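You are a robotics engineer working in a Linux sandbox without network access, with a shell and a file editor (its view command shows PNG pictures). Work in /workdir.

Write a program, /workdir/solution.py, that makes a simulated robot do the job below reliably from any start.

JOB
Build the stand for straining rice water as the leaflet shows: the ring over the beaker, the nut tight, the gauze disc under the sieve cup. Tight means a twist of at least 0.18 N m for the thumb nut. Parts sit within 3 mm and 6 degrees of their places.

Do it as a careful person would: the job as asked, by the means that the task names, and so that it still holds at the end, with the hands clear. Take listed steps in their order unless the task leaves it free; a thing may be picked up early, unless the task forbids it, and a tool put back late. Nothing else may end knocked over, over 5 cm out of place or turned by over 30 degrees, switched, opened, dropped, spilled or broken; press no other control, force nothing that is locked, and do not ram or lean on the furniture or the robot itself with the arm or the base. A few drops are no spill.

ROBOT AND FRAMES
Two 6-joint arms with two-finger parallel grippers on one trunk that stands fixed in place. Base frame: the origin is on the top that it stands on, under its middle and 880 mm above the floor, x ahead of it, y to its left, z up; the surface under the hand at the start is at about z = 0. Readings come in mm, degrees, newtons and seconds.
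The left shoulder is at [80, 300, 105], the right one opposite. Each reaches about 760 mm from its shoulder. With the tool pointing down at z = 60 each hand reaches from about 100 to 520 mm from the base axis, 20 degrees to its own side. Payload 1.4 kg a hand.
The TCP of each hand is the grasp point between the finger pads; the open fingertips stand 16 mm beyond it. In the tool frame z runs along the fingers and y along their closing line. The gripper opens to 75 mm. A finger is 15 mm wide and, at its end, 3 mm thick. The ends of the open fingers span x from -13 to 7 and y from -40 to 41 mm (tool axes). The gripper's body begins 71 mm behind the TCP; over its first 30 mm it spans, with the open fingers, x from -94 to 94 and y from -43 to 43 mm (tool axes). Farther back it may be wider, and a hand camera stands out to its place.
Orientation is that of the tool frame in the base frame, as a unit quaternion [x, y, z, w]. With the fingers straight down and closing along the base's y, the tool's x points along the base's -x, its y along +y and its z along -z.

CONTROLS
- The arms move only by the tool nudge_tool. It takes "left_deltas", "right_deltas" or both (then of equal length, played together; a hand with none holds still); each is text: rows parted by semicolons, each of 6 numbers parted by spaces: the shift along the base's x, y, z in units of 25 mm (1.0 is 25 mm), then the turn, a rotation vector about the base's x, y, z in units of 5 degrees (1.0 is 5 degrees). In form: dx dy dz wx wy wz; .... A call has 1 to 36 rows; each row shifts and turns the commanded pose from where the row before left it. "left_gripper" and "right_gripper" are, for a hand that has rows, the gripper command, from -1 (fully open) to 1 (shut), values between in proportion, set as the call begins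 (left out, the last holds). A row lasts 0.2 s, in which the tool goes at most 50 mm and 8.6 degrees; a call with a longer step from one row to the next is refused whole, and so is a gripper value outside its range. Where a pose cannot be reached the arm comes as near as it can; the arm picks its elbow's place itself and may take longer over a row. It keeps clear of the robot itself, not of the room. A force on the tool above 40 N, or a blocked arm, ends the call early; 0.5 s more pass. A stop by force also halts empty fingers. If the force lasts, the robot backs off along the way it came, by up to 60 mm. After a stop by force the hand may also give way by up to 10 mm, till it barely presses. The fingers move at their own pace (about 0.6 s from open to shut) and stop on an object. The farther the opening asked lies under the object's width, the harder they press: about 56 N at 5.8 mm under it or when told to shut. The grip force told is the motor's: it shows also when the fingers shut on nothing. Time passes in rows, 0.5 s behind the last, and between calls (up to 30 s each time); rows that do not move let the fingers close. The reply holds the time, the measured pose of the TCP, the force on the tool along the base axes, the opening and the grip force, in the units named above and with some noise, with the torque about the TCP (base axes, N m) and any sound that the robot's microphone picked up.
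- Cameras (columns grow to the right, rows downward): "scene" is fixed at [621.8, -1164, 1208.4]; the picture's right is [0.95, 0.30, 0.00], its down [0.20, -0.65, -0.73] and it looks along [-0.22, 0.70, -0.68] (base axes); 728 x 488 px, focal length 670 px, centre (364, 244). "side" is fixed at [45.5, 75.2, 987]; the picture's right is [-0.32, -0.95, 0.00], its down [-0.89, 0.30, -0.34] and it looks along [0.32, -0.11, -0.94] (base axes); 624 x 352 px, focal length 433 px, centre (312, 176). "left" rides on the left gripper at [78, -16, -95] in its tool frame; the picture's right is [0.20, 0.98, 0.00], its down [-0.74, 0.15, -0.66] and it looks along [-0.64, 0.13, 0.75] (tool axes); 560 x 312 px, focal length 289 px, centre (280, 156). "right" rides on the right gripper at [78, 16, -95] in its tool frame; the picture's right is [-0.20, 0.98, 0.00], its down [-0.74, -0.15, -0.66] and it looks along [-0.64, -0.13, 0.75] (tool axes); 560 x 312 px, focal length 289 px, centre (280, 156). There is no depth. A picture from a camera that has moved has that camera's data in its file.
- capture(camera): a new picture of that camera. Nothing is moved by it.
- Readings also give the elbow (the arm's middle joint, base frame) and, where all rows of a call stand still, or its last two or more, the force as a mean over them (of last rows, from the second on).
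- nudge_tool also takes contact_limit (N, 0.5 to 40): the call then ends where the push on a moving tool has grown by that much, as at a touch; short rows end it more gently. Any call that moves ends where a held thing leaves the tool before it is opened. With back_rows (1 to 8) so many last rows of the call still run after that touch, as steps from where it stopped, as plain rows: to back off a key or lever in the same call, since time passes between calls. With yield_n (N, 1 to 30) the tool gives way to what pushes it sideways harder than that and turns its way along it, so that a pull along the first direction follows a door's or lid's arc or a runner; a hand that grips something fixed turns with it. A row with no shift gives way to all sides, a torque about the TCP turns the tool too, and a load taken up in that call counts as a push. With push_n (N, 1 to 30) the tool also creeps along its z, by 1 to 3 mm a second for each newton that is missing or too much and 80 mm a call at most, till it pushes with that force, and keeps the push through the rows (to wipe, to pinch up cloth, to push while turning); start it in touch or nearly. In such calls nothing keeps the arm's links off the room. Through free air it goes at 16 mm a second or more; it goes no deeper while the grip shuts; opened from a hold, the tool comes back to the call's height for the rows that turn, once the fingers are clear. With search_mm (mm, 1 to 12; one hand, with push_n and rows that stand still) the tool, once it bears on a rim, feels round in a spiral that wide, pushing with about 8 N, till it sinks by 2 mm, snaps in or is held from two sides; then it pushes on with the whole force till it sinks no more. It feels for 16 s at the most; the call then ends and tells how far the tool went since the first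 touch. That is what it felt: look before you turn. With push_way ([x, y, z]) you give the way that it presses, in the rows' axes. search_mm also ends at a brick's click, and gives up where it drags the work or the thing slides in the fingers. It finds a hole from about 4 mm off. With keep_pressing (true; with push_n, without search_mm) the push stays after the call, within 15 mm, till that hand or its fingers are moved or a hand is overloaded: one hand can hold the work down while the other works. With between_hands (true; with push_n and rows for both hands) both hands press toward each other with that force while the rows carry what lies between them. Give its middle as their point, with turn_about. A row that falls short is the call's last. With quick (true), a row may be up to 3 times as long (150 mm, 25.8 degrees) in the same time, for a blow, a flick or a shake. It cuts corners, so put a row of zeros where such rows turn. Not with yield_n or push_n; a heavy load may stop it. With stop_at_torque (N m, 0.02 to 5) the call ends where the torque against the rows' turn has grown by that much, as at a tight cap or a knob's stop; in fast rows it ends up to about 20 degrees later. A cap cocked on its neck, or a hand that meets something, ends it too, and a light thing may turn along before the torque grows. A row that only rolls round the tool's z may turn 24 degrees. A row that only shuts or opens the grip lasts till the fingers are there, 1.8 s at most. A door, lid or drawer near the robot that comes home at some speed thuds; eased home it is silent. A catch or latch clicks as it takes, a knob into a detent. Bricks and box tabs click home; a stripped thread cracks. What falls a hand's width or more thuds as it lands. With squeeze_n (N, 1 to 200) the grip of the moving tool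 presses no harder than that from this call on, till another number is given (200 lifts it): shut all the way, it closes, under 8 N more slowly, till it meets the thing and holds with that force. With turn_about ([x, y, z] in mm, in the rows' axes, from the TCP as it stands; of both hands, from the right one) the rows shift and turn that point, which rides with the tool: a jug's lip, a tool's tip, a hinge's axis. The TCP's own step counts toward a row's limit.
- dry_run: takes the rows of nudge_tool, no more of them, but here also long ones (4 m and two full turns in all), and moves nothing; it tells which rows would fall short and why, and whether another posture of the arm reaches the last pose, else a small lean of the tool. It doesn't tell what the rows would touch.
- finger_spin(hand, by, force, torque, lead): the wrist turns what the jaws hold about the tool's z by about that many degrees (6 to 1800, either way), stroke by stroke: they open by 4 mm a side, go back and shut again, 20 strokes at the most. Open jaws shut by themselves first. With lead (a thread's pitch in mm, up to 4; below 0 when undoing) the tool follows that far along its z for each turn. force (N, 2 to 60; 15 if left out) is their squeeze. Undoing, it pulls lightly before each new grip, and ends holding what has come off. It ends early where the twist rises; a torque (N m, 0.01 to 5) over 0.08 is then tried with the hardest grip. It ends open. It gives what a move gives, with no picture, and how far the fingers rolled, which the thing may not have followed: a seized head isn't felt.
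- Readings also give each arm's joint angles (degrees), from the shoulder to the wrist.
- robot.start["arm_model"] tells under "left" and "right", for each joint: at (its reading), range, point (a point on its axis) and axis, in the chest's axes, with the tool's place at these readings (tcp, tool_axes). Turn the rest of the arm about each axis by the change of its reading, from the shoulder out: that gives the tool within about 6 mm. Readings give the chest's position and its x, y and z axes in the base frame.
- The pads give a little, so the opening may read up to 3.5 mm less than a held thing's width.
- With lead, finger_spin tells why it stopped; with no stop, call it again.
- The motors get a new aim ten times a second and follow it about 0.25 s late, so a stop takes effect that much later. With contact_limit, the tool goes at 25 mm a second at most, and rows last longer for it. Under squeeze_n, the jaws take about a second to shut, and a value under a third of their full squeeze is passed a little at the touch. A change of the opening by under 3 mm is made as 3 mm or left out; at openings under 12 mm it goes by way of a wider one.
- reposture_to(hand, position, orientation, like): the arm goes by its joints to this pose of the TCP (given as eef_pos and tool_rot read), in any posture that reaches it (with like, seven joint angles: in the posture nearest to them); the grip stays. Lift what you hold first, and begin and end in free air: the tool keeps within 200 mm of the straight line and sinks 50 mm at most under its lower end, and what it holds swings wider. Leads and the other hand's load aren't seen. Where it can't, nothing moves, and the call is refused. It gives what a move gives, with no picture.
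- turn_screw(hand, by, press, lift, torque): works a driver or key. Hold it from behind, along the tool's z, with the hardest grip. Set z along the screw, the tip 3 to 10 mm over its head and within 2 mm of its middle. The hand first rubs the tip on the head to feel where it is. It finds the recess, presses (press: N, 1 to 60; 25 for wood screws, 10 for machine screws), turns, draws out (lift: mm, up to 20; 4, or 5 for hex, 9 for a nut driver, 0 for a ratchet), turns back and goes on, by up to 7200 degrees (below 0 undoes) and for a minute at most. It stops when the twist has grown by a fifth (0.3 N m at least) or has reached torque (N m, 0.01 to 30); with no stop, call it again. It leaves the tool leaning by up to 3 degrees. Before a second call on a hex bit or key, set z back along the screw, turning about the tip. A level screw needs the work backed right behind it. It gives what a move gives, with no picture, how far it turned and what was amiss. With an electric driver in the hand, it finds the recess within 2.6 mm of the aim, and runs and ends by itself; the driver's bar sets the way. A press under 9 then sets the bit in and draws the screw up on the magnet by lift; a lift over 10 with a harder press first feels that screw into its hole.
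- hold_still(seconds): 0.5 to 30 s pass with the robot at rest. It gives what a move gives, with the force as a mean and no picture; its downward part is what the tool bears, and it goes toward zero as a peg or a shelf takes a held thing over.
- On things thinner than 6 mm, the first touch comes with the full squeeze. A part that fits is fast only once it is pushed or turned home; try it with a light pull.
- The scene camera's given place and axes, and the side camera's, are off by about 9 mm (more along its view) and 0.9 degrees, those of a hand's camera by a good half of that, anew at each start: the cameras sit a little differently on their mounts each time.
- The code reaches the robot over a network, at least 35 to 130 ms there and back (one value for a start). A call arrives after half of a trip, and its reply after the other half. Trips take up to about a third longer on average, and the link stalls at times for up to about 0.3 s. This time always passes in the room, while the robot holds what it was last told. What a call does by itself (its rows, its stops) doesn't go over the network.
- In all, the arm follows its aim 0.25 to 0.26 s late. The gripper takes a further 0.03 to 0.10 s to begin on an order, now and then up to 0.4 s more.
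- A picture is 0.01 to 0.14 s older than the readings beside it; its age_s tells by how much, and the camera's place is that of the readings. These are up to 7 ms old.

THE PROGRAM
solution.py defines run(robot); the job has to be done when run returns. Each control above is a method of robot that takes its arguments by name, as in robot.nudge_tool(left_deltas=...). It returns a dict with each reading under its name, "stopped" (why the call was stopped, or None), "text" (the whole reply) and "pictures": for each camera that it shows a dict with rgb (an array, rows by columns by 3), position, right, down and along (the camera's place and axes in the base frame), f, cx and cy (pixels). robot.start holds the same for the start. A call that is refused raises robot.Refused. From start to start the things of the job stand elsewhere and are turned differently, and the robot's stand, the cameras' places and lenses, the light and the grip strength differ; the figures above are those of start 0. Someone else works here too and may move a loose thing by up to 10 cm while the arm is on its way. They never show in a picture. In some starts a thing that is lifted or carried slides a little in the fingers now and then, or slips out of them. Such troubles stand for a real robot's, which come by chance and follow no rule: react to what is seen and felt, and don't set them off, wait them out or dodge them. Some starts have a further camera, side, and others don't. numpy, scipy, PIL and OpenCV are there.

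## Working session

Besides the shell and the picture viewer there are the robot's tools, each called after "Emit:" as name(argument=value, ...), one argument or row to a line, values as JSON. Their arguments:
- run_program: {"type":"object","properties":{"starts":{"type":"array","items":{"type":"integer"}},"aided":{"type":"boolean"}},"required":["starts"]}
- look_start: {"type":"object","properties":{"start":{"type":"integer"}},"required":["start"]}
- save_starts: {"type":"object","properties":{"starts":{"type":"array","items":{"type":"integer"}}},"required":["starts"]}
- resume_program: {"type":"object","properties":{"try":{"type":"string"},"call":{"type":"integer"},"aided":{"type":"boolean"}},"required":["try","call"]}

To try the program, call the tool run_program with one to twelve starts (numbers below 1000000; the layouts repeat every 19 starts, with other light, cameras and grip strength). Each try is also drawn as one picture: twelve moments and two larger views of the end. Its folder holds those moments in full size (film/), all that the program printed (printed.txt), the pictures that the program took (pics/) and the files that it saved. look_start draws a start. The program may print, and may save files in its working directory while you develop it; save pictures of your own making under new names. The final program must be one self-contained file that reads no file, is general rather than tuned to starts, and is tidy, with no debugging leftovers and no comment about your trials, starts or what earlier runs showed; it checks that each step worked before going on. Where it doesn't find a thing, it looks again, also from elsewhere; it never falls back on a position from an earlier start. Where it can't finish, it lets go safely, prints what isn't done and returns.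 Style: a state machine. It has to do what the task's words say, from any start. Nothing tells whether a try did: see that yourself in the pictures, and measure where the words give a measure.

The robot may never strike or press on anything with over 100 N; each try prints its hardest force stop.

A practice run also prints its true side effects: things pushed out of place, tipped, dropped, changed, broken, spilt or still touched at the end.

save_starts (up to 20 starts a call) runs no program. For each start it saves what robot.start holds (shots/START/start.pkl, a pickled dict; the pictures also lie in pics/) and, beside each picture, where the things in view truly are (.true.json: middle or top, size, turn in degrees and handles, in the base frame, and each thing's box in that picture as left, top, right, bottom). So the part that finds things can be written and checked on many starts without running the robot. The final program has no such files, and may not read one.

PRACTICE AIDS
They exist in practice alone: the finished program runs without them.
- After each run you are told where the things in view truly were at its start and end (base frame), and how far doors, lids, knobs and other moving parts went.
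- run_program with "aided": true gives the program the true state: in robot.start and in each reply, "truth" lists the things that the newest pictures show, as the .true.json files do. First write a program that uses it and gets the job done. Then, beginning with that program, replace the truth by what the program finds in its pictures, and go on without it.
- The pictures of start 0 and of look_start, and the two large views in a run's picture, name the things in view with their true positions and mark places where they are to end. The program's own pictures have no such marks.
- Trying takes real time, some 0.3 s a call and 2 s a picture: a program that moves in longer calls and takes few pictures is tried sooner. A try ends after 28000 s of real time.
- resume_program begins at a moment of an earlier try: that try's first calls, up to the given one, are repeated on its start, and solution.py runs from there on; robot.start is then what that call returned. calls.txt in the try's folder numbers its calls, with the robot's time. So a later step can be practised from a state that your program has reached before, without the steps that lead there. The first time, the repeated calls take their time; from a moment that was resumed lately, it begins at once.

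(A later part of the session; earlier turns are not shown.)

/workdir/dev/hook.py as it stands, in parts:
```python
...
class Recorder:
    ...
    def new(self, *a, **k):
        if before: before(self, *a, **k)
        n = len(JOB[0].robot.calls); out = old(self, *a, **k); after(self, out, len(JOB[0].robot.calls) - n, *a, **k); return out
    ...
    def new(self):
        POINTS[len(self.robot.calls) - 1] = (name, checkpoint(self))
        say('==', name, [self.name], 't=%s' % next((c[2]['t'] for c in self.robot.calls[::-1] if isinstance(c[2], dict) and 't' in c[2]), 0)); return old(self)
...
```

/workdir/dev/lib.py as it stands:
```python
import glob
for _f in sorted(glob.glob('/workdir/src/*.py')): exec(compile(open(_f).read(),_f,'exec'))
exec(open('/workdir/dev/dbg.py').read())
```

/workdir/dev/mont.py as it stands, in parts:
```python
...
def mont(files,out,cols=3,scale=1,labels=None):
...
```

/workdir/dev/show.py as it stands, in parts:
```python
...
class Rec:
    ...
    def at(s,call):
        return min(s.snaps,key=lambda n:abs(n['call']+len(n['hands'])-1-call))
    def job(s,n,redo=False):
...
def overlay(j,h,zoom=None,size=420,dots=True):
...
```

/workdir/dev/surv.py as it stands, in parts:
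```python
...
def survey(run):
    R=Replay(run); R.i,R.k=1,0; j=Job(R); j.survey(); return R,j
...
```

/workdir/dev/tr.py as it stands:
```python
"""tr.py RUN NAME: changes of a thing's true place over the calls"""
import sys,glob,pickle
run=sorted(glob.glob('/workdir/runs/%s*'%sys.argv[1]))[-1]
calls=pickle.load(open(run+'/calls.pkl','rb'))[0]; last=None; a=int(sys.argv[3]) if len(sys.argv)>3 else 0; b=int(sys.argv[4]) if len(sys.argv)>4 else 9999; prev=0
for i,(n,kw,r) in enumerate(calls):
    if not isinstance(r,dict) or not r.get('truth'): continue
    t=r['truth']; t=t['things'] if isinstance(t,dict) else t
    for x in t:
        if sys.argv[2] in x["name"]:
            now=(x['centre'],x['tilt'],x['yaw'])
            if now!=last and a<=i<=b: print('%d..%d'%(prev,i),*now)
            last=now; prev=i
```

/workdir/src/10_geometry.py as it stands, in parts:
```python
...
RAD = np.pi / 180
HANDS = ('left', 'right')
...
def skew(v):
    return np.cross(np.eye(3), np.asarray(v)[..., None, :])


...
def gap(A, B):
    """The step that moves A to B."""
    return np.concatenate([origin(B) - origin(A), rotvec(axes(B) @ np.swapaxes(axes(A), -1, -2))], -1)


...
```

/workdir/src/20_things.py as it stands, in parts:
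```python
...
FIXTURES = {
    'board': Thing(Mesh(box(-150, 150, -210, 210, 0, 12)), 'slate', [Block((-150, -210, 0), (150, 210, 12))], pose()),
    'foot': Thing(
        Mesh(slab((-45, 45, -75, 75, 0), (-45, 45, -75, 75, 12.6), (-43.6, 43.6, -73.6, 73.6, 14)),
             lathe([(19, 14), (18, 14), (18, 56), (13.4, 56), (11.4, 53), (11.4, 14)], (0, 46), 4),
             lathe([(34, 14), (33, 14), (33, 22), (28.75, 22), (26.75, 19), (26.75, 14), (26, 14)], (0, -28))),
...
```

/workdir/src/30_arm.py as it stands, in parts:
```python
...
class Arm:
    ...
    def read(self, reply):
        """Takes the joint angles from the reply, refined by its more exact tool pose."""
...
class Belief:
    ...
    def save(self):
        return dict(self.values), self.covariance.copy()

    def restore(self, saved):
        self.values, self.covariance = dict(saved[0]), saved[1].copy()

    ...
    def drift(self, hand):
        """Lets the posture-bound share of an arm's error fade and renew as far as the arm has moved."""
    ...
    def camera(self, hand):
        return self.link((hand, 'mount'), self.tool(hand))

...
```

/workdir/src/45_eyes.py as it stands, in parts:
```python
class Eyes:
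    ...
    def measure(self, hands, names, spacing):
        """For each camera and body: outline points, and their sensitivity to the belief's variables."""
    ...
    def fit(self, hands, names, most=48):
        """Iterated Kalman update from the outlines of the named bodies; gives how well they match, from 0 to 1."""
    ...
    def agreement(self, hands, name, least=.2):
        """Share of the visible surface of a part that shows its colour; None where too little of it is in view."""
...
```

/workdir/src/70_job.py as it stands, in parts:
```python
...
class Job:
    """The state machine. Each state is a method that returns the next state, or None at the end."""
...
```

View /workdir/v/a.png

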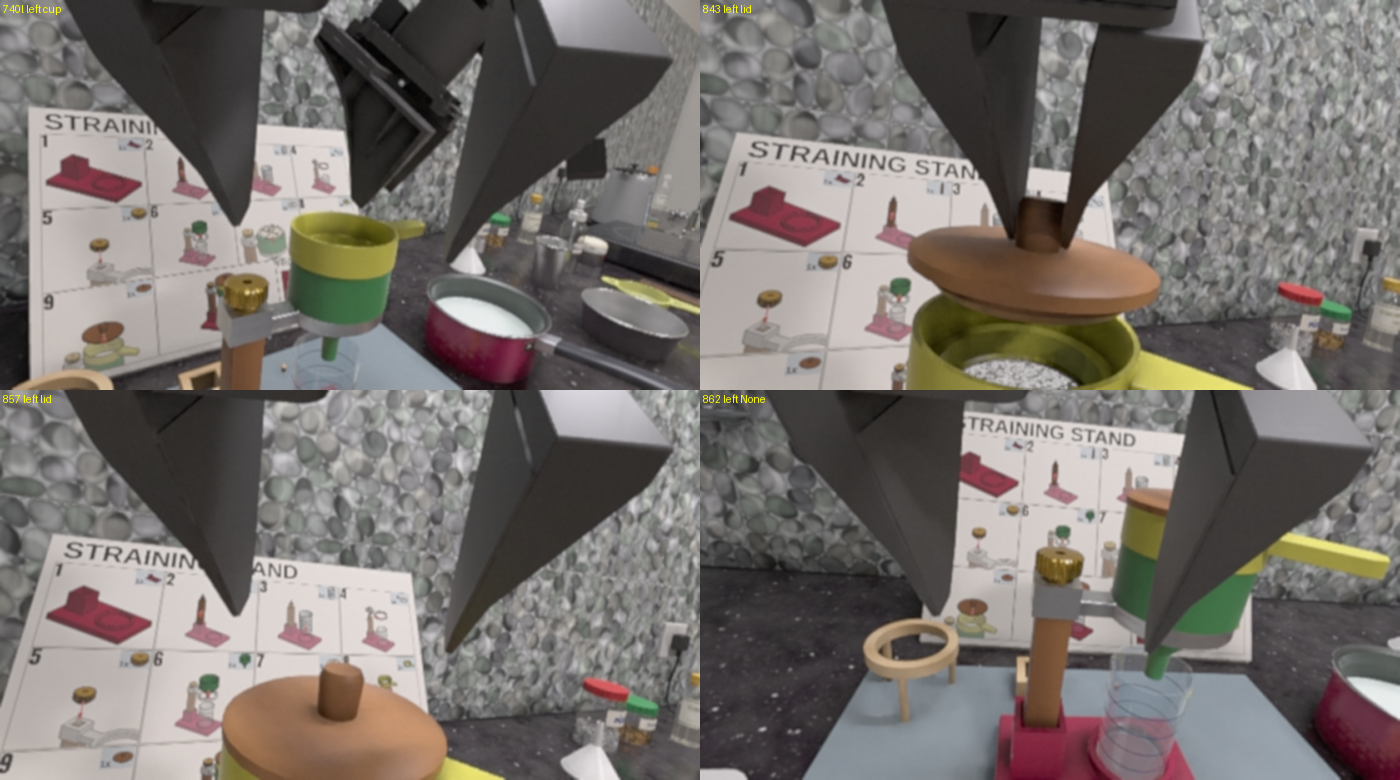

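```bash
cd /workdir && python3 - <<'E'
import pickle
calls=pickle.load(open('runs/021_start1/calls.pkl','rb'))[0]
for i in range(738,866):
    n,kw,r=calls[i]
    if isinstance(r,dict) and r.get('truth'):
        t=r['truth']; t=t['things'] if isinstance(t,dict) else t
        print(i,[(x['centre'],x['yaw']) for x in t if x['name']=='sieve cup'],end='; ')
E
cat dev/tr.py | tail -9; ls runs | grep 021
```

```text
738 [([404.0, -57.0, 203.0], -90.0)]; 739 [([404.0, -57.0, 203.0], -90.0)]; 740 [([404.0, -57.0, 203.0], -90.0)]; 741 [([404.0, -57.0, 203.0], -90.0)]; 742 [([404.0, -57.0, 203.0], -90.0)]; 743 [([404.0, -57.0, 203.0], -90.0)]; 744 [([404.0, -57.0, 203.0], -90.0)]; 745 [([404.0, -57.0, 203.0], -90.0)]; 746 [([404.0, -57.0, 203.0], -90.0)]; 747 [([404.0, -57.0, 203.0], -90.0)]; 748 [([404.0, -57.0, 203.0], -90.0)]; 749 [([404.0, -57.0, 203.0], -90.0)]; 750 [([404.0, -57.0, 203.0], -90.0)]; 751 [([404.0, -57.0, 203.0], -90.0)]; 752 [([404.0, -57.0, 203.0], -90.0)]; 753 [([404.0, -57.0, 203.0], -90.0)]; 754 [([404.0, -57.0, 203.0], -90.0)]; 755 [([404.0, -57.0, 203.0], -90.0)]; 756 [([404.0, -57.0, 203.0], -90.0)]; 757 [([404.0, -57.0, 203.0], -90.0)]; 758 [([404.0, -57.0, 203.0], -90.0)]; 759 [([404.0, -57.0, 203.0], -90.0)]; 760 [([404.0, -57.0, 203.0], -90.0)]; 761 [([404.0, -57.0, 203.0], -90.0)]; 762 [([404.0, -57.0, 203.0], -90.0)]; 763 [([404.0, -57.0, 203.0], -90.0)]; 764 [([404.0, -57.0, 203.0], -90.0)]; 765 [([404.0, -57.0, 203.0], -90.0)]; 766 [([404.0, -57.0, 203.0], -90.0)]; 767 [([404.0, -57.0, 203.0], -90.0)]; 768 [([392.0, -53.0, 203.0], -130.0)]; 769 [([392.0, -53.0, 203.0], -130.0)]; 770 [([392.0, -53.0, 203.0], -130.0)]; 771 [([392.0, -53.0, 203.0], -130.0)]; 772 [([392.0, -53.0, 203.0], -130.0)]; 773 [([392.0, -53.0, 203.0], -130.0)]; 774 [([392.0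, -53.0, 203.0], -130.0)]; 775 [([392.0, -53.0, 203.0], -130.0)]; 776 [([392.0, -53.0, 203.0], -130.0)]; 777 [([392.0, -53.0, 203.0], -130.0)]; 778 [([392.0, -53.0, 203.0], -130.0)]; 779 [([392.0, -53.0, 203.0], -130.0)]; 780 [([392.0, -53.0, 203.0], -130.0)]; 781 [([392.0, -53.0, 203.0], -130.0)]; 782 [([392.0, -53.0, 203.0], -130.0)]; 783 [([392.0, -53.0, 203.0], -130.0)]; 784 [([391.0, -53.0, 203.0], -130.0)]; 785 [([391.0, -53.0, 203.0], -130.0)]; 786 [([391.0, -53.0, 203.0], -130.0)]; 787 [([391.0, -53.0, 203.0], -130.0)]; 788 [([391.0, -53.0, 203.0], -130.0)]; 789 [([391.0, -53.0, 203.0], -130.0)]; 790 [([391.0, -53.0, 203.0], -130.0)]; 791 [([391.0, -53.0, 203.0], -130.0)]; 792 [([391.0, -53.0, 203.0], -130.0)]; 793 [([391.0, -53.0, 203.0], -130.0)]; 794 [([392.0, -51.0, 203.0], -133.0)]; 795 [([392.0, -51.0, 203.0], -133.0)]; 796 [([392.0, -51.0, 203.0], -133.0)]; 797 [([392.0, -51.0, 203.0], -133.0)]; 798 [([392.0, -51.0, 203.0], -133.0)]; 799 [([392.0, -51.0, 203.0], -133.0)]; 800 [([392.0, -51.0, 203.0], -133.0)]; 801 [([392.0, -51.0, 203.0], -133.0)]; 802 [([392.0, -51.0, 203.0], -133.0)]; 803 [([392.0, -51.0, 203.0], -133.0)]; 804 [([392.0, -51.0, 203.0], -133.0)]; 805 [([392.0, -51.0, 203.0], -133.0)]; 806 [([392.0, -51.0, 203.0], -133.0)]; 807 [([392.0, -51.0, 203.0], -133.0)]; 808 [([392.0, -51.0, 203.0], -133.0)]; 809 [([391.0, -51.0, 203.0], -133.0)]; 810 [([391.0, -51.0, 203.0], -133.0)]; 811 [([391.0, -51.0, 203.0], -133.0)]; 812 [([391.0, -51.0, 203.0], -133.0)]; 813 [([391.0, -51.0, 203.0], -133.0)]; 814 [([391.0, -51.0, 203.0], -133.0)]; 815 [([391.0, -51.0, 203.0], -133.0)]; 816 [([391.0, -51.0, 203.0], -133.0)]; 817 [([391.0, -51.0, 203.0], -133.0)]; 818 [([391.0, -51.0, 203.0], -133.0)]; 819 [([391.0, -51.0, 203.0], -133.0)]; 820 [([391.0, -51.0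, 203.0], -133.0)]; 821 [([389.0, -52.0, 203.0], -136.0)]; 822 [([389.0, -52.0, 203.0], -136.0)]; 823 [([389.0, -52.0, 203.0], -136.0)]; 824 [([389.0, -52.0, 203.0], -136.0)]; 825 [([389.0, -52.0, 203.0], -136.0)]; 826 [([389.0, -52.0, 203.0], -136.0)]; 827 [([389.0, -52.0, 203.0], -136.0)]; 828 [([389.0, -52.0, 203.0], -136.0)]; 829 [([389.0, -52.0, 203.0], -136.0)]; 830 [([389.0, -52.0, 203.0], -136.0)]; 831 [([389.0, -52.0, 203.0], -136.0)]; 832 [([389.0, -52.0, 203.0], -136.0)]; 833 [([389.0, -52.0, 203.0], -136.0)]; 834 [([389.0, -52.0, 203.0], -136.0)]; 835 [([389.0, -52.0, 203.0], -136.0)]; 836 [([388.0, -52.0, 203.0], -136.0)]; 837 [([388.0, -52.0, 203.0], -136.0)]; 838 [([388.0, -52.0, 203.0], -136.0)]; 839 [([388.0, -52.0, 203.0], -136.0)]; 840 [([388.0, -52.0, 203.0], -136.0)]; 841 [([389.0, -52.0, 203.0], -133.0)]; 842 [([389.0, -52.0, 203.0], -133.0)]; 843 [([389.0, -52.0, 203.0], -133.0)]; 844 [([389.0, -52.0, 203.0], -133.0)]; 845 [([389.0, -52.0, 203.0], -133.0)]; 846 [([389.0, -52.0, 203.0], -133.0)]; 847 [([389.0, -52.0, 203.0], -133.0)]; 848 [([389.0, -52.0, 203.0], -133.0)]; 849 [([389.0, -52.0, 203.0], -133.0)]; 850 [([389.0, -52.0, 203.0], -133.0)]; 851 [([390.0, -53.0, 203.0], -133.0)]; 852 [([390.0, -53.0, 203.0], -133.0)]; 853 [([390.0, -53.0, 203.0], -133.0)]; 854 [([389.0, -53.0, 203.0], -133.0)]; 855 [([389.0, -53.0, 203.0], -133.0)]; 856 [([389.0, -53.0, 203.0], -133.0)]; 857 [([389.0, -53.0, 203.0], -133.0)]; 858 [([389.0, -53.0, 203.0], -133.0)]; 859 [([389.0, -53.0, 203.0], -133.0)]; 860 [([389.0, -53.0, 203.0], -133.0)]; 861 [([389.0, -53.0, 203.0], -133.0)]; 862 [([389.0, -53.0, 203.0], -133.0)]; 863 [([389.0, -53.0, 203.0], -133.0)]; 864 [([389.0, -53.0, 203.0], -133.0)]; 865 [([389.0, -53.0, 203.0], -133.0)]; calls=pickle.load(open(run+'/calls.pkl','rb'))[0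]; last=None; a=int(sys.argv[3]) if len(sys.argv)>3 else 0; b=int(sys.argv[4]) if len(sys.argv)>4 else 9999; prev=0
for i,(n,kw,r) in enumerate(calls):
    if not isinstance(r,dict) or not r.get('truth'): continue
    t=r['truth']; t=t['things'] if isinstance(t,dict) else t
    for x in t:
        if sys.argv[2] in x["name"]:
            now=(x['centre'],x['tilt'],x['yaw'])
            if now!=last and a<=i<=b: print('%d..%d'%(prev,i),*now)
            last=now; prev=i
021_start1
021_start18
021_start2
021_start4
```

```bash
cd /workdir && sed -i "s#sorted(glob.glob('/workdir/runs/%s\*'%sys.argv\[1\]))\[-1\]#sorted(glob.glob('/workdir/runs/%s*'%sys.argv[1]))[0]#" dev/tr.py; ./L 021_start1 761 771 140; python3 dev/joints.py 021_start1 766-769 | cut -c1-200
```

```text
761 look l lid False misfit [-87.4 -80.4 -178.1 -0.7 -0.7 -0.1] slip [-1.2 -1.2 0.1 0.3 -0.2 0.1] TRUE [-67 -109 50] t0 y17.0 err [-0.9 -1.1
763 jaws l (40,) 40.5
764 line l off [0.6 -1.9 -1.6 -0.1 0.1 0.2] F [0.4 0.7 -1.4] w 40.5
766 jaws l (75,) 75.0
766 == choose ['lid'] t=1247.0
766 == seek ['lid'] t=1247.0
766 route l 2 to [-177 308 202] [-2 -27 107 81 83 -21]
768 route r 2 to [-175 -214 158] [31 -16 111 81 87 -28]
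771 look r None None | fix=0.42
771 search lid True [-66.5 -108.8 12 0 0 -0.3] TRUE [-67 -109 28] t0 y17.0 err [0.5 0.2 -0.5] t0 | lid=0.00(0.0) lid=0.65(2.0) lid=0.07(0.2)
771 == choose ['lid'] t=1257.8
771 plan left pitch 45 bearing -30 > -30 
771 == approach ['lid'] t=1257.8
771 route r 2 to [-160 -292 202] [-2 -27 107 81 83 -21]
766 l 1 peak [ 0.12 -0.20 -0.05  0.33  0.44  0.48] moved [ 0.01  0.01 -0.01 -0.01  0.00  0.00] lag [ 0.11 -0.21 -0.03  0.33  0.44  0.48]
768 l 27 peak [-67.16 -48.65  12.86  58.09 -31.46 -46.56] moved [-66.80 -48.09  11.99  56.55 -30.25 -45.94] lag [-0.36 -0.57  0.87  1.54 -1.21 -0.62]
```

```bash
cd /workdir && ./L 021_start2 0 20 170 | grep -i "nut\|seek" | head -8; echo; ./L 021_start18 0 260 200 | grep  "search nut" | cut -c1-170 | head; ./L 021_start2 4 172 200 | grep  "search nut" | cut -c1-170| head
```

```text
 4 search nut True [143.9 -100.5 12 0 0 -0.4] TRUE [145 -100 20] t0 y62.0 err [-1.1 -0.5 0] t0 | nut=0.46(1.5) nut=0.40(1.3) nut=0.48(1.6) nut=0.52(1.7) nut=0.55(1.8) nut
 4 == seek ['post'] t=2.5
 7 look l None None | fix=0.51 beak=0.43(1.8) nut=0.65(2.2) disc=0.49(1.6)
 11 look r post True at [117.7 39.4 12 0.1 -0.1 -1.3] TRUE [118 40 91] t0 y-90.0 err [-0.5 -0.8 0] t0 | fix=0.93 nut=0.64(2.1) post=0.41(1.2)
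 16 look r post True at [117.6 39.8 12 0.2 -0.3 -2.2] TRUE [118 40 91] t0 y-90.0 err [-0.8 -0.4 0] t0 | fix=0.70 nut=0.58(1.9) post=0.48(1.4)

 4 search nut True [152.1 -13.5 13.8 -11.8 89.4 11.8] TRUE [161 -11 14] t90 y106.0 err [-1.1 -0.4 -0.2] t90 | nut=0.53(1.8) nut=0.50(1.7) nut=0.48(1.6) nut=0.43(1.4) nut=
 7 search nut True [176.9 1.4 13.8 125 4.9 -125] TRUE [161 -11 14] t90 y106.0 err [7.9 11.8 -0.2] t90 | nut=0.46(1.5) nut=0.47(1.6) nut=0.45(1.5) nut=0.42(1.4) nut=0.40(1
 16 search nut True [173.7 -11.5 13.8 -18 88.6 18] TRUE [161 -11 14] t90 y106.0 err [20 2.6 -0.2] t90 | nut=0.31(1.0) nut=0.35(1.2) nut=0.31(1.0) nut=0.34(1.1) nut=0.42(1
 29 search nut True [173.4 -6.5 13.8 118.2 17.6 -118.2] TRUE [161 -11 14] t90 y106.0 err [4.8 2.2 -0.2] t90 | nut=0.35(1.2) nut=0.27(0.9) nut=0.35(1.2) nut=0.26(0.9) nut=
 58 search nut False [172.6 -6.6 14 117.5 18.7 -117.5] TRUE [161 -11 14] t90 y106.0 err [4 1.9 0] t90 | nut=0.25(0.8) nut=0.26(0.9) nut=0.34(0.0) nut=0.00(0.0) nut=0.00(0
 60 search nut True [191.6 -8.9 13.9 119.7 14.9 -119.8] TRUE [161 -11 14] t90 y106.0 err [22.9 0.2 -0.1] t90 | nut=0.22(0.7) nut=0.21(0.7) nut=0.00(0.0) nut=0.23(0.8) nut
 73 search nut False [191.6 -9 14 120.1 14.2 -120.2] TRUE [161 -11 14] t90 y106.0 err [22.8 0.2 0] t90 | nut=0.25(0.8) nut=0.27(0.9) nut=0.25(0.8) nut=0.00(0.0) nut=0.14(
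 91 search nut False [191.7 -8.9 14 120.1 14.2 -120.2] TRUE [161 -11 14] t90 y106.0 err [22.9 0.2 0] t90 | nut=0.20(0.7) nut=0.24(0.8) nut=0.24(0.8) nut=0.16(0.0) nut=0.1
 95 search nut False [191.7 -8.9 14 120 14.2 -120.2] TRUE [161 -11 14] t90 y106.0 err [22.9 0.2 0] t90 | nut=0.26(0.9) nut=0.25(0.8) nut=0.24(0.8) nut=0.11(0.0) nut=0.16(
 99 search nut False [191.8 -8.9 14 120 14.2 -120.2] TRUE [161 -11 14] t90 y106.0 err [23 0.2 0] t90 | nut=0.28(0.9) nut=0.31(1.0) nut=0.00(0.0) nut=0.24(0.8) nut=0.16(0.
 4 search nut True [143.9 -100.5 12 0 0 -0.4] TRUE [145 -100 20] t0 y62.0 err [-1.1 -0.5 0] t0 | nut=0.46(1.5) nut=0.40(1.3) nut=0.48(1.6) nut=0.52(1.7) nut=0.55(1.8) nut
116 search nut False [144.7 -99.7 12.5 -0.1 -0.2 0.4] TRUE [145 -100 20] t0 y62.0 err [-0.3 0.3 0.5] t0 | nut=0.07(0.0) nut=0.08(0.0) nut=0.14(0.0) nut=0.14(0.0) nut=0.09
162 search nut True [132.4 23.1 25.8 -98.9 43.9 99] TRUE [145 -100 20] t0 y62.0 err [-18 129 5.8] t90 | nut=0.22(0.7) nut=0.23(0.8) nut=0.19(0.6) nut=0.25(0.8) nut=0.24(0
```

```bash
cd /workdir && ./L 021_start18 40 125 175 | grep -v "route\|trim\|jaws" | sed 's/| fix.*post=/post=/' | awk 'NR<=8 || /False|recover|search|seek/' | head -24; echo; ./L 021_start4 58 80 190 | head -20;  ./L 021_start4 308 326 190
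```

```text
 44 dip/press ((10.941654490503325), 8) [-0.1 0 39.3 1 1 -0.1]
 45 line l off [-1.2 1.4 14 -1 -0.6 0.2] F [0.5 -2.1 5] w 21.3
 47 dip/press (8,) [0 -0.4 39.4 -1.1 -0.8 0.1]
 49 look rl post True misfit [-0.2 0 39.8 -1.2 -0.9 -0.1] slip [-1.9 -0.1 1.6 -0.1 -3.6 0.5] TRUE [19 47 143] t1 y-92.0 err [-0.4 0.7 1.8] t1 | fix=0.59 fix=0.18 beak=0.40(1.6
 51 dip/press (12.0, 2.4) [0.2 0.2 39.5 -1.5 -1.1 0.2]
 53 look rl post True misfit [-0.1 0.2 39.8 -1.5 -1.2 0.3] slip [-2 0 1.6 -0.2 -3.7 0.4] TRUE [19 47 143] t2 y-92.0 err [-0.8 1.2 1.8] t2 | fix=0.58 fix=0.19 beak=0.40(1.6) ri
 55 dip/press (12.0, 4.0) [-0.8 0.7 39.9 -1.7 -1.4 0.5]
 57 look rl post True misfit [-0.7 0.3 40.2 -1.9 -1.3 0.6] slip [-2.4 -0.3 1.8 -0.1 -3.8 0.2] TRUE [18 48 142] t2 y-92.0 err [-0.6 0.9 3.1] t2 | fix=0.58 fix=0.20 beak=0.40(1.
 57 == recover ['post'] t=113.0
 58 search nut False [172.6 -6.6 14 117.5 18.7 -117.5] TRUE [161 -11 14] t90 y106.0 err [4 1.9 0] t90 | nut=0.25(0.8) nut=0.26(0.9) nut=0.34(0.0) nut=0.00(0.0) nut=0.00(0.0) n
 58 search cone False [105 154.4 14.5 0 -0.2 -0.5] TRUE [105 155 60] t0 y-90.0 err [-0.2 -0.7 0.5] t0 | cone=0.11(0.3) cone=0.00(0.0) cone=0.10(0.3) cone=0.00(0.0) cone=0.06(0
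 60 search nut True [191.6 -8.9 13.9 119.7 14.9 -119.8] TRUE [161 -11 14] t90 y106.0 err [22.9 0.2 -0.1] t90 | nut=0.22(0.7) nut=0.21(0.7) nut=0.00(0.0) nut=0.23(0.8) nut=0.00
 60 search cone False [105 154.4 14.5 0 -0.2 -0.5] TRUE [105 155 60] t0 y-90.0 err [-0.2 -0.6 0.5] t0 | cone=0.00(0.0) cone=0.10(0.3) cone=0.00(0.0) cone=0.09(0.3) cone=0.00(0
 68 search cone False [105 154.4 14.5 0 -0.2 -0.5] TRUE [105 155 60] t0 y-90.0 err [-0.2 -0.6 0.5] t0 | cone=0.09(0.3) cone=0.12(0.4) cone=0.00(0.0) cone=0.05(0.1) cone=0.07(0
 73 search nut False [191.6 -9 14 120.1 14.2 -120.2] TRUE [161 -11 14] t90 y106.0 err [22.8 0.2 0] t90 | nut=0.25(0.8) nut=0.27(0.9) nut=0.25(0.8) nut=0.00(0.0) nut=0.14(0.5) 
 73 search cone False [105 154.5 14.5 0.1 -0.2 -0.5] TRUE [105 155 60] t0 y-90.0 err [-0.2 -0.6 0.5] t0 | cone=0.10(0.3) cone=0.00(0.0) cone=0.07(0.2) cone=0.00(0.0) cone=0.10
 91 search nut False [191.7 -8.9 14 120.1 14.2 -120.2] TRUE [161 -11 14] t90 y106.0 err [22.9 0.2 0] t90 | nut=0.20(0.7) nut=0.24(0.8) nut=0.24(0.8) nut=0.16(0.0) nut=0.13(0.4
 91 search cone False [105 154.5 14.5 0.1 -0.2 -0.5] TRUE [105 155 60] t0 y-90.0 err [-0.2 -0.6 0.5] t0 | cone=0.09(0.3) cone=0.00(0.0) cone=0.06(0.2) cone=0.16(0.0) cone=0.07
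 95 search nut False [191.7 -8.9 14 120 14.2 -120.2] TRUE [161 -11 14] t90 y106.0 err [22.9 0.2 0] t90 | nut=0.26(0.9) nut=0.25(0.8) nut=0.24(0.8) nut=0.11(0.0) nut=0.16(0.5) 
 95 search cone False [105 154.5 14.5 0.1 -0.2 -0.5] TRUE [105 155 60] t0 y-90.0 err [-0.2 -0.6 0.5] t0 | cone=0.00(0.0) cone=0.07(0.2) cone=0.09(0.3) cone=0.00(0.0) cone=0.08
 99 search nut False [191.8 -8.9 14 120 14.2 -120.2] TRUE [161 -11 14] t90 y106.0 err [23 0.2 0] t90 | nut=0.28(0.9) nut=0.31(1.0) nut=0.00(0.0) nut=0.24(0.8) nut=0.16(0.5) nu
 99 search cone False [105 154.5 14.5 0.1 -0.2 -0.5] TRUE [105 155 60] t0 y-90.0 err [-0.2 -0.6 0.5] t0 | cone=0.06(0.2) cone=0.00(0.0) cone=0.07(0.2) cone=0.11(0.0) cone=0.07
103 search nut False [191.8 -8.9 14 120 14.2 -120.2] TRUE [161 -11 14] t90 y106.0 err [23 0.3 0] t90 | nut=0.28(0.9) nut=0.23(0.8) nut=0.26(0.0) nut=0.00(0.0) nut=0.15(0.5) nu
103 search cone False [105 154.5 14.5 0.1 -0.3 -0.5] TRUE [105 155 60] t0 y-90.0 err [-0.2 -0.6 0.5] t0 | cone=0.07(0.2) cone=0.00(0.0) cone=0.09(0.2) cone=0.00(0.0) cone=0.07

 58 look rl post True at [20.1 45.9 26.2 0 -0.3 1.1] TRUE [20 46 105] t0 y-90.0 err [-0.3 -0.2 0.2] t0 | fix=0.61 fix=0.70 beak=0.31(1.3) ring=0.39(1.3) nut=0.66(2.2) cone=0.61(1.8) disc=0.5
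 58 DONE post [0.3 0.2 0.3 1.1] TRUE [20 46 105] t0 y-90.0 err [-0.3 -0.2 0.2] t0
 58 == advance ['post'] t=91.7
 58 route l 4 to [-144 298 198] [-2 -27 107 81 83 -21]
 60 route r 2 to [-156 -302 199] [-2 -27 107 81 83 -21]
 62 == choose ['post'] t=106.7
 62 plan right pitch 75 bearing 3 > 45 STOP [-70 160 37.7 98.9 41 -102.3]
 62 == approach ['beaker'] t=106.7
 62 route r 3 to [-244 104 69] [79 31 76 69 103 75]
 65 search beaker False [-188.4 106.7 25.3 123.8 3 -127.8] TRUE [-230 105 27] t88 y101.0 err [-0.8 -0.3 -0.3] t88 | beak=0.06(0.0) beak=0.10(0.0) beak=0.06(0.0) beak=0.05(0.0) beak=0.06(0.0)
 65 look r beaker False at [-188.4 106.7 25.3 123.8 3 -127.8] TRUE [-230 105 27] t88 y101.0 err [-0.8 -0.3 -0.3] t88 | 
 65 == seek ['beaker'] t=125.3
 65 route r 2 to [-156 -302 199] [-2 -27 107 81 83 -21]
 67 route l 2 to [-212 107 139] [32 -11 119 78 66 77]
 70 look l None None | fix=0.47 ring=0.15(0.5) ring=0.44(1.5)
 70 search beaker True [-191 108.4 25.8 123.9 2.6 -128.2] TRUE [-230 105 27] t88 y101.0 err [-3.4 1.6 0.2] t88 | beak=0.12(0.0) beak=0.13(0.0) beak=0.34(1.4) beak=0.43(1.8) beak=0.10(0.0) be
 70 == choose ['beaker'] t=141.5
 70 plan right pitch 75 bearing 2 > 45 STOP [-70 160 37.7 98.9 41 -102.3]
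 70 == approach ['beaker'] t=141.5
 70 route l 3 to [-145 298 199] [-2 -27 107 81 83 -21]
308 search beaker False [-191.1 108 25.7 124 2.7 -128] TRUE [-230 105 27] t88 y101.0 err [-3.6 1.1 0.1] t88 | beak=0.06(0.0) beak=0.08(0.0) beak=0.06(0.0) beak=0.09(0.0) beak=0.07(0.0) beak=
308 look r beaker False at [-191.1 108 25.7 124 2.7 -128] TRUE [-230 105 27] t88 y101.0 err [-3.6 1.1 0.1] t88 | 
308 == seek ['beaker'] t=1137.6
308 route r 2 to [-158 -302 198] [-2 -27 107 81 83 -21]
310 route l 2 to [-211 109 139] [30 -19 125 74 65 92]
313 look l None None | fix=0.54
313 search beaker True [-191.1 107.8 25.7 124 2.6 -128.1] TRUE [-230 105 27] t88 y101.0 err [-3.6 1.1 0.1] t88 | beak=0.12(0.0) beak=0.15(0.0) beak=0.35(1.4) beak=0.47(1.9) beak=0.09(0.0) be
313 == choose ['beaker'] t=1154.2
313 plan right pitch 75 bearing 2 > 45 STOP [-70 160 37.7 98.9 41 -102.3]
313 == approach ['beaker'] t=1154.2
313 route l 3 to [-143 298 198] [-2 -27 107 81 83 -21]
315 route r 3 to [-247 106 70] [79 31 75 70 103 75]
318 look r beaker True at [-189.4 107.6 26.2 123.5 2.8 -128.4] TRUE [-230 105 27] t88 y101.0 err [-1.8 0.7 0.9] t88 | fix=0.45 disc=0.61(2.0) lid=0.57(1.7) beak=0.27(1.0)
318 search beaker True [-189 107.5 26.3 123.7 2.7 -128.1] TRUE [-230 105 27] t88 y101.0 err [-1.5 0.6 0.8] t88 | beak=0.09(0.0) beak=0.18(0.4) beak=0.06(0.0) beak=0.05(0.0) beak=0.04(0.0) be
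318 == grasp ['beaker'] t=1180.0
320 jaws r (75,) 75.1
322 line r off [-1.9 -4.4 -8.8 -1.3 0.5 0.3] F [-0.2 0.8 0.6] w 75.1
324 trim True 2 [-0.8 -0.3 -0.3 0.6 0.1 0.1]
325 search beaker False [-189.4 107.7 26.3 123.5 2.8 -128.4] TRUE [-230 105 27] t88 y101.0 err [-1.8 0.7 0.9] t88 | beak=0.06(0.0) beak=0.08(0.0) beak=0.10(0.1) beak=0.10(0.1) beak=0.06(0.0)
325 look r beaker False at [-189.4 107.7 26.3 123.5 2.8 -128.4] TRUE [-230 105 27] t88 y101.0 err [-1.8 0.7 0.9] t88 | 
325 == recover ['beaker'] t=1188.7
325 == choose ['beaker'] t=1188.7
325 plan right pitch 75 bearing 3 > 45 STOP [-70 160 37.7 98.9 41 -102.3]
325 == approach ['beaker'] t=1188.7
325 route r 2 to [-245 105 71] [79 31 75 70 102 75]
```

```bash
cd /workdir && python3 dev/show.py 021_start18 7 29l 49l 58 && cp v/a.png v/b.png; python3 dev/show.py 021_start4 65 325 && cp v/a.png v/c.png; python3 dev/show.py 021_start2 116 162; python3 - <<'E'
from PIL import Image
a,c=Image.open('/workdir/v/a.png'),Image.open('/workdir/v/c.png')
m=Image.new('RGB',(1400,a.height+c.height)); m.paste(c,(0,0)); m.paste(a,(0,c.height)); m.save('/workdir/v/a.png')
E
```

```text
(no output)
```

View /workdir/v/b.png

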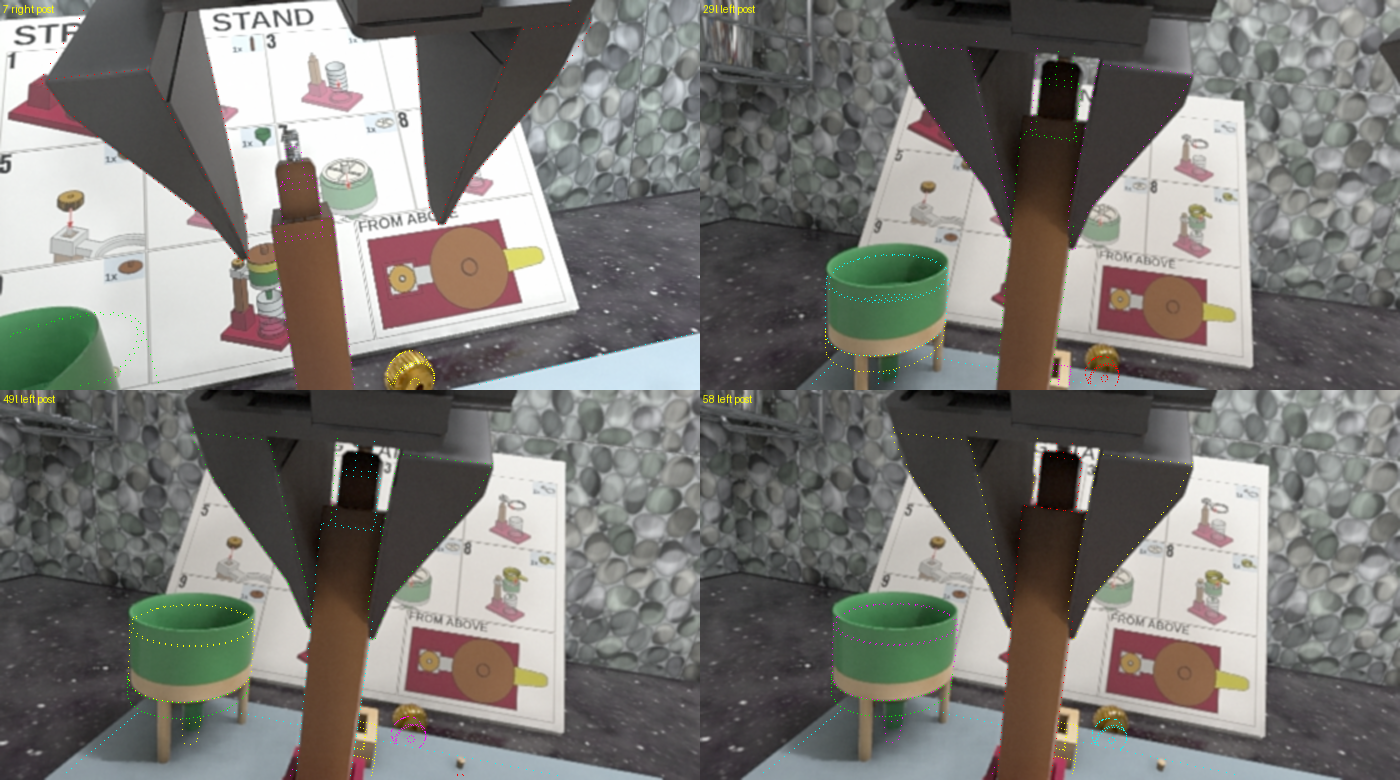

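View /workdir/v/a.png

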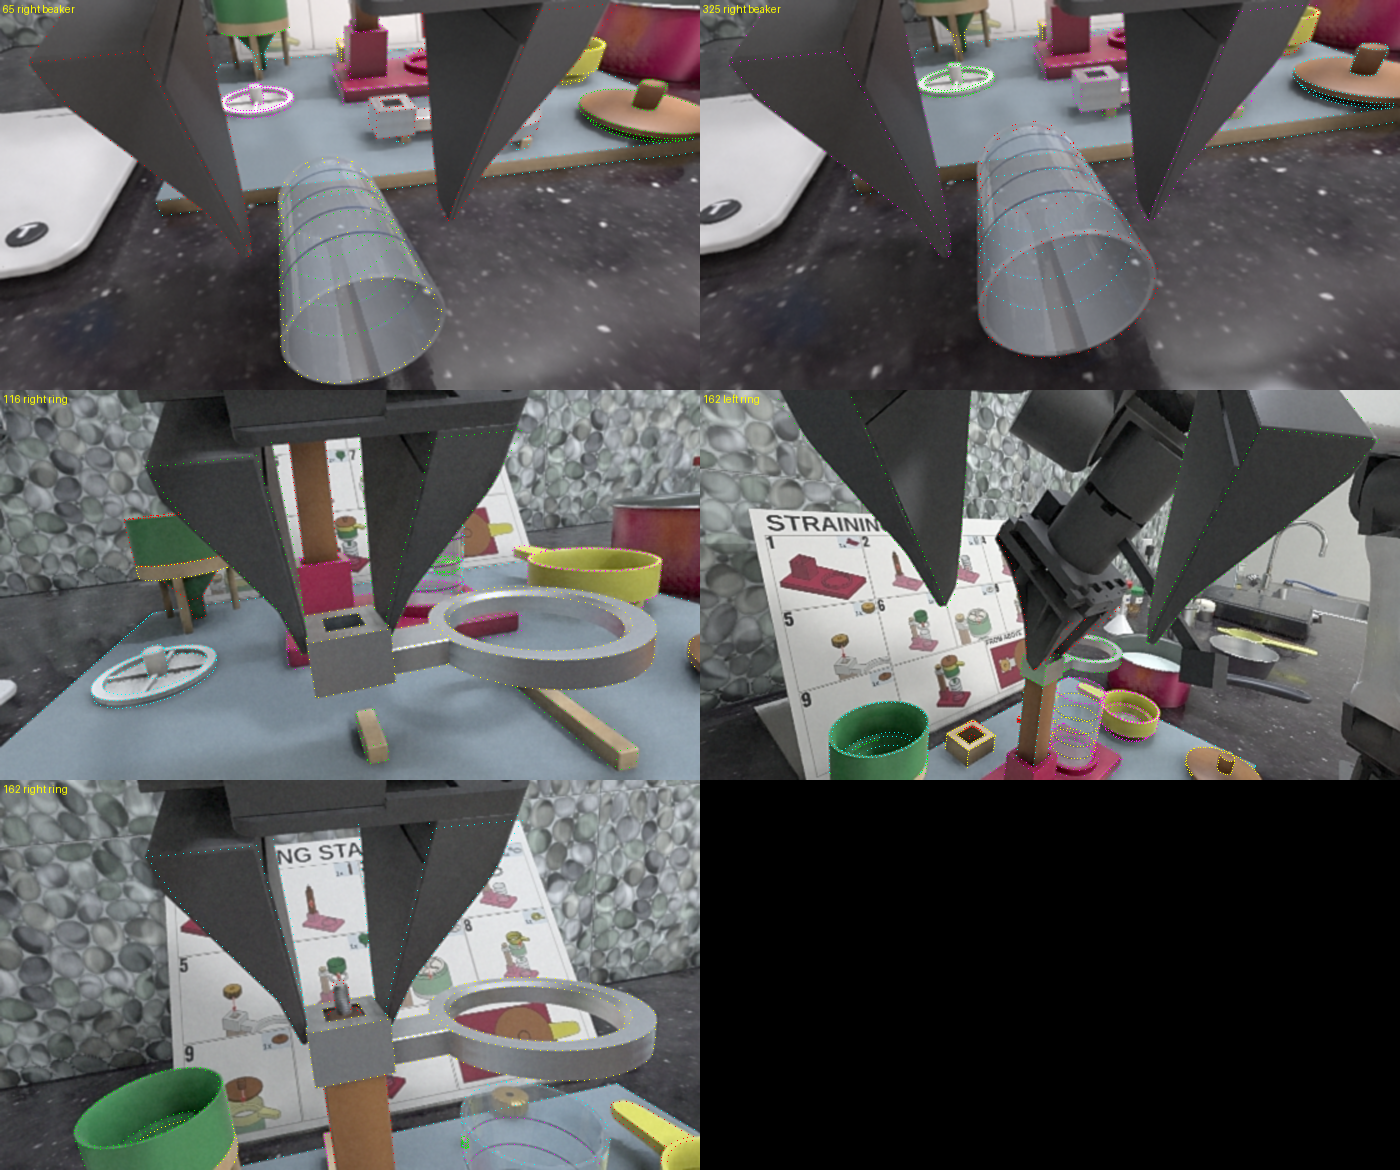

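```bash
cd /workdir && ./L 021_start18 0 29 215 | grep -v "trim\|jaws\|search nut\|==" | sed 's/\(search [a-z]* [A-Za-z]*\).*err\(.*\)|.*/\1 \2/'; cat dev/surv.py | head -40
```

```text
 4 search post True  [-1.1 -1 0.1] t0 
 4 search beaker True  [-0.5 -1 -0.1] t0 
 4 search ring True  [-0.6 -0.3 0.4] t0 
 4 search cone True  [-0.6 -0.5 0.1] t0 
 4 search disc True  [-0.4 -0.7 0.2] t0 
 4 search cup True  [-10.7 18.8 0.2] t0 
 4 search lid True  [-0.3 -0.3 -0.3] t0 
 4 plan right pitch 35 bearing 1 > 0 
 4 route l 2 to [-170 350 200] [-2 -27 107 81 83 -21]
 5 route r 3 to [105 39 150] [37 41 47 63 111 33]
 7 search post True  [-5 10.3 0] t0 
 7 look r post True at [113.1 50.7 12 0.2 -0.3 85.6] TRUE [118 40 91] t0 y-90.0 err [-5 10.3 0] t0 | 
 7 search post True  [-5.4 10.3 7] t1 
 7 plan left pitch 35 bearing -4 > 0 
 7 route r 3 to [-154 -248 200] [-2 -27 107 81 83 -21]
 9 route l 3 to [101 51 150] [39 44 41 64 109 28]
 11 look l post True at [113.5 45.5 11.9 0.2 -0.2 87.1] TRUE [118 40 91] t0 y-90.0 err [-4.6 5.2 -0.1] t0 | fix=0.43 post=0.34(1.0)
 11 search post True  [5 4.3 1.6] t5 
 15 line l off [-0.1 0.5 -3.7 0.1 0.6 -0.2] F [1.1 0.5 1] w 55.9
 16 look l post True at [113.9 44.8 12 0.1 -0.1 89.3] TRUE [118 40 91] t0 y-90.0 err [-4.1 4.6 0] t0 | post=0.33(1.0)
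 17 line l off [-1 -0.5 -2.7 0.2 0.2 -0.3] F [-0.4 -0.1 0] w 55.9
 22 line l off [0.5 0.9 -3.8 0.2 0.2 0] F [-2.6 3 -1.7] w 21.3
 23 look l post True misfit [97.4 -1.8 21.7 0 3.8 2.6] slip [-2 -0.5 2.1 -1.7 3.9 -2.7] TRUE [118 40 128] t1 y-90.0 err [4.7 4.4 -1.4] t4 | fix=0.37 post=0.23(0.7) post=0.35(1.1)
 23 plan left pitch 39 bearing -1 > -3 
 23 route l 3 to [10 47 192] [48 24 65 61 116 37]
 25 route r 2 to [-4 -139 170] [8 11 84 79 55 -79]
 29 search cone False  [-0.6 -0.6 0.1] t0 
 29 look rl post True misfit [-2.4 -0.2 65.4 0.4 -3 -0.6] slip [-1.3 0 0.9 -0.3 -3.5 0.3] TRUE [14 43 169] t3 y-93.0 err [-0.5 2.2 1.2] t3 | disc=0.58(1.9) post=0.40(1.2)
"""replays the survey of a recorded run"""
exec(open('/workdir/dev/show.py').read().split("if __name__")[0])
class Replay(Rec):
    Refused=RuntimeError
    def reposture_to(s,**k):
        r=s.calls[s.i][2]; s.i+=1; return r
def survey(run):
    R=Replay(run); R.i,R.k=1,0; j=Job(R); j.survey(); return R,j
def truth_of(R,name='measuring beaker'):
    t={x['name']:x for c in R.calls[:6] if isinstance(c[2],dict) and c[2].get('truth') for x in (c[2]['truth']['things'] if isinstance(c[2]['truth'],dict) else c[2]['truth'])}
    return np.array(t[name]['centre'])-np.array(t['strainer parts board']['centre'])*[1,1,0]
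```

```bash
cd /workdir && cat > /tmp/t2.py <<'E'
exec(open('/workdir/dev/surv.py').read())
np.set_printoptions(precision=1,suppress=True,linewidth=200)
R=Rec('021_start18')
ims=[];labs=[]
for call,h in ((7,'right'),(11,'left')):
    n=R.at(call); j=R.job(n); j.belief.restore(n['saved']); j.belief.seen_at=dict(n['seen_at']); j.belief.drift(h)
    T,S=j.belief.camera(h); C=S@j.belief.covariance@S.T
    p=np.array([118,40,100.]); J=np.c_[np.eye(3),-skew(p)]
    print(h,'sd at post',np.sqrt(np.diag(J@C@J.T)),'rot',np.sqrt(np.diag(C))[3:]/RAD, 'offset',j.belief.values[h,'offset'],'mount',gap(Job(R).belief.values[h,'mount'],j.belief.values[h,'mount']))
    ims.append(overlay(j,h)); labs.append('prior')
    print(j.eyes.fit([h],list(FIXTURES)), gap(T,j.belief.camera(h)[0]))
    ims.append(overlay(j,h)); labs.append('fix')
R,j=survey('021_start18')
for h in HANDS: ims.append(overlay(j,h)); labs.append('survey')
mont(ims,'/workdir/v/a.png',2,1,labs)
E
python3 /tmp/t2.py
```

```text
right sd at post [3.  4.9 4.4] rot [0.5 0.5 0.3] offset [ 1.4 -1.2  0.6 -0.9  0.4  4.4] mount [ 3.9 -0.  -7.5  0.1 -0.1  0.6]
0.7417392819705672 [ 1.8 -3.5 -0.2 -0.6  0.1  0.2]
left sd at post [2.7 4.1 4.7] rot [0.5 0.5 0.3] offset [-0.   0.5 -0.5 -1.3  1.2  0.5] mount [ 3.1 -4.6 -8.8  0.2  0.1  0.1]
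0.42897960446429506 [-0.3 -2.7  4.6 -0.5 -0.4 -0.1]
```

View /workdir/v/a.png

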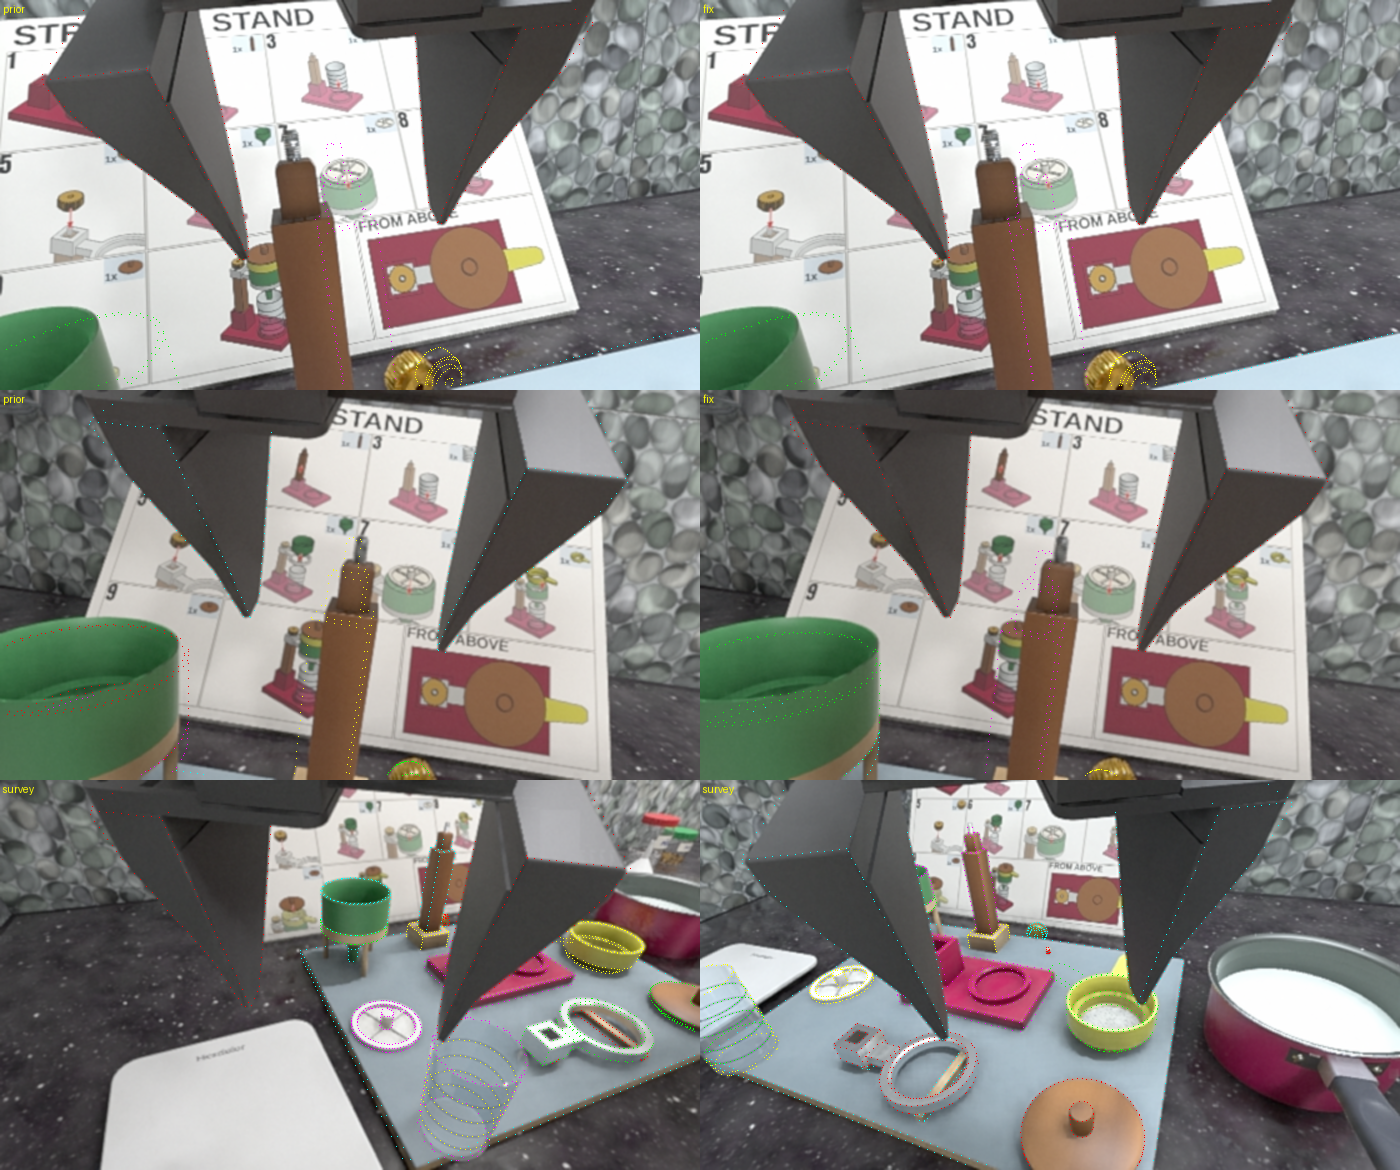

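```bash
cd /workdir && cat > /tmp/t3.py <<'E'
exec(open('/workdir/dev/surv.py').read())
np.set_printoptions(precision=2,suppress=True,linewidth=200)
for run,calls in (('021_start4',(65,70,318,325)),('021_start1',(755,760,813))):
  R=Rec(run)
  for call in calls:
    n=R.at(call); j=R.job(n); name=n['focus'] or 'beaker'
    if name not in j.belief: continue
    print(run,call,name,'match %.2f'%j.eyes.fit(n['hands'],[name]),'share',j.eyes.agreement(n['hands'],name), [len(t[2]) for t in j.eyes.measure(n['hands'],[name],4)])
E
python3 /tmp/t3.py; python3 dev/show.py 021_start1 zoom=lid 755 760 && cp v/a.png v/b.png;  python3 dev/show.py 021_start4 zoom=beaker plain 65 325; python3 - <<'E'
from PIL import Image
a,c=Image.open('/workdir/v/a.png'),Image.open('/workdir/v/b.png')
m=Image.new('RGB',(a.width+c.width,a.height)); m.paste(c,(0,0)); m.paste(a,(c.width,0)); m.save('/workdir/v/a.png')
E
```

```text
021_start4 65 beaker match 0.24 share 0.17121322 [159, 172]
021_start4 318 beaker match 0.27 share 0.2351135 [151, 175]
021_start4 325 beaker match 0.21 share 0.096265964 [170, 159]
021_start1 755 lid match 0.36 share 0.84883785 [186]
021_start1 760 lid match 0.31 share 0.6885844 [185]
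021_start1 813 lid match 0.30 share 0.67913127 [187]
```

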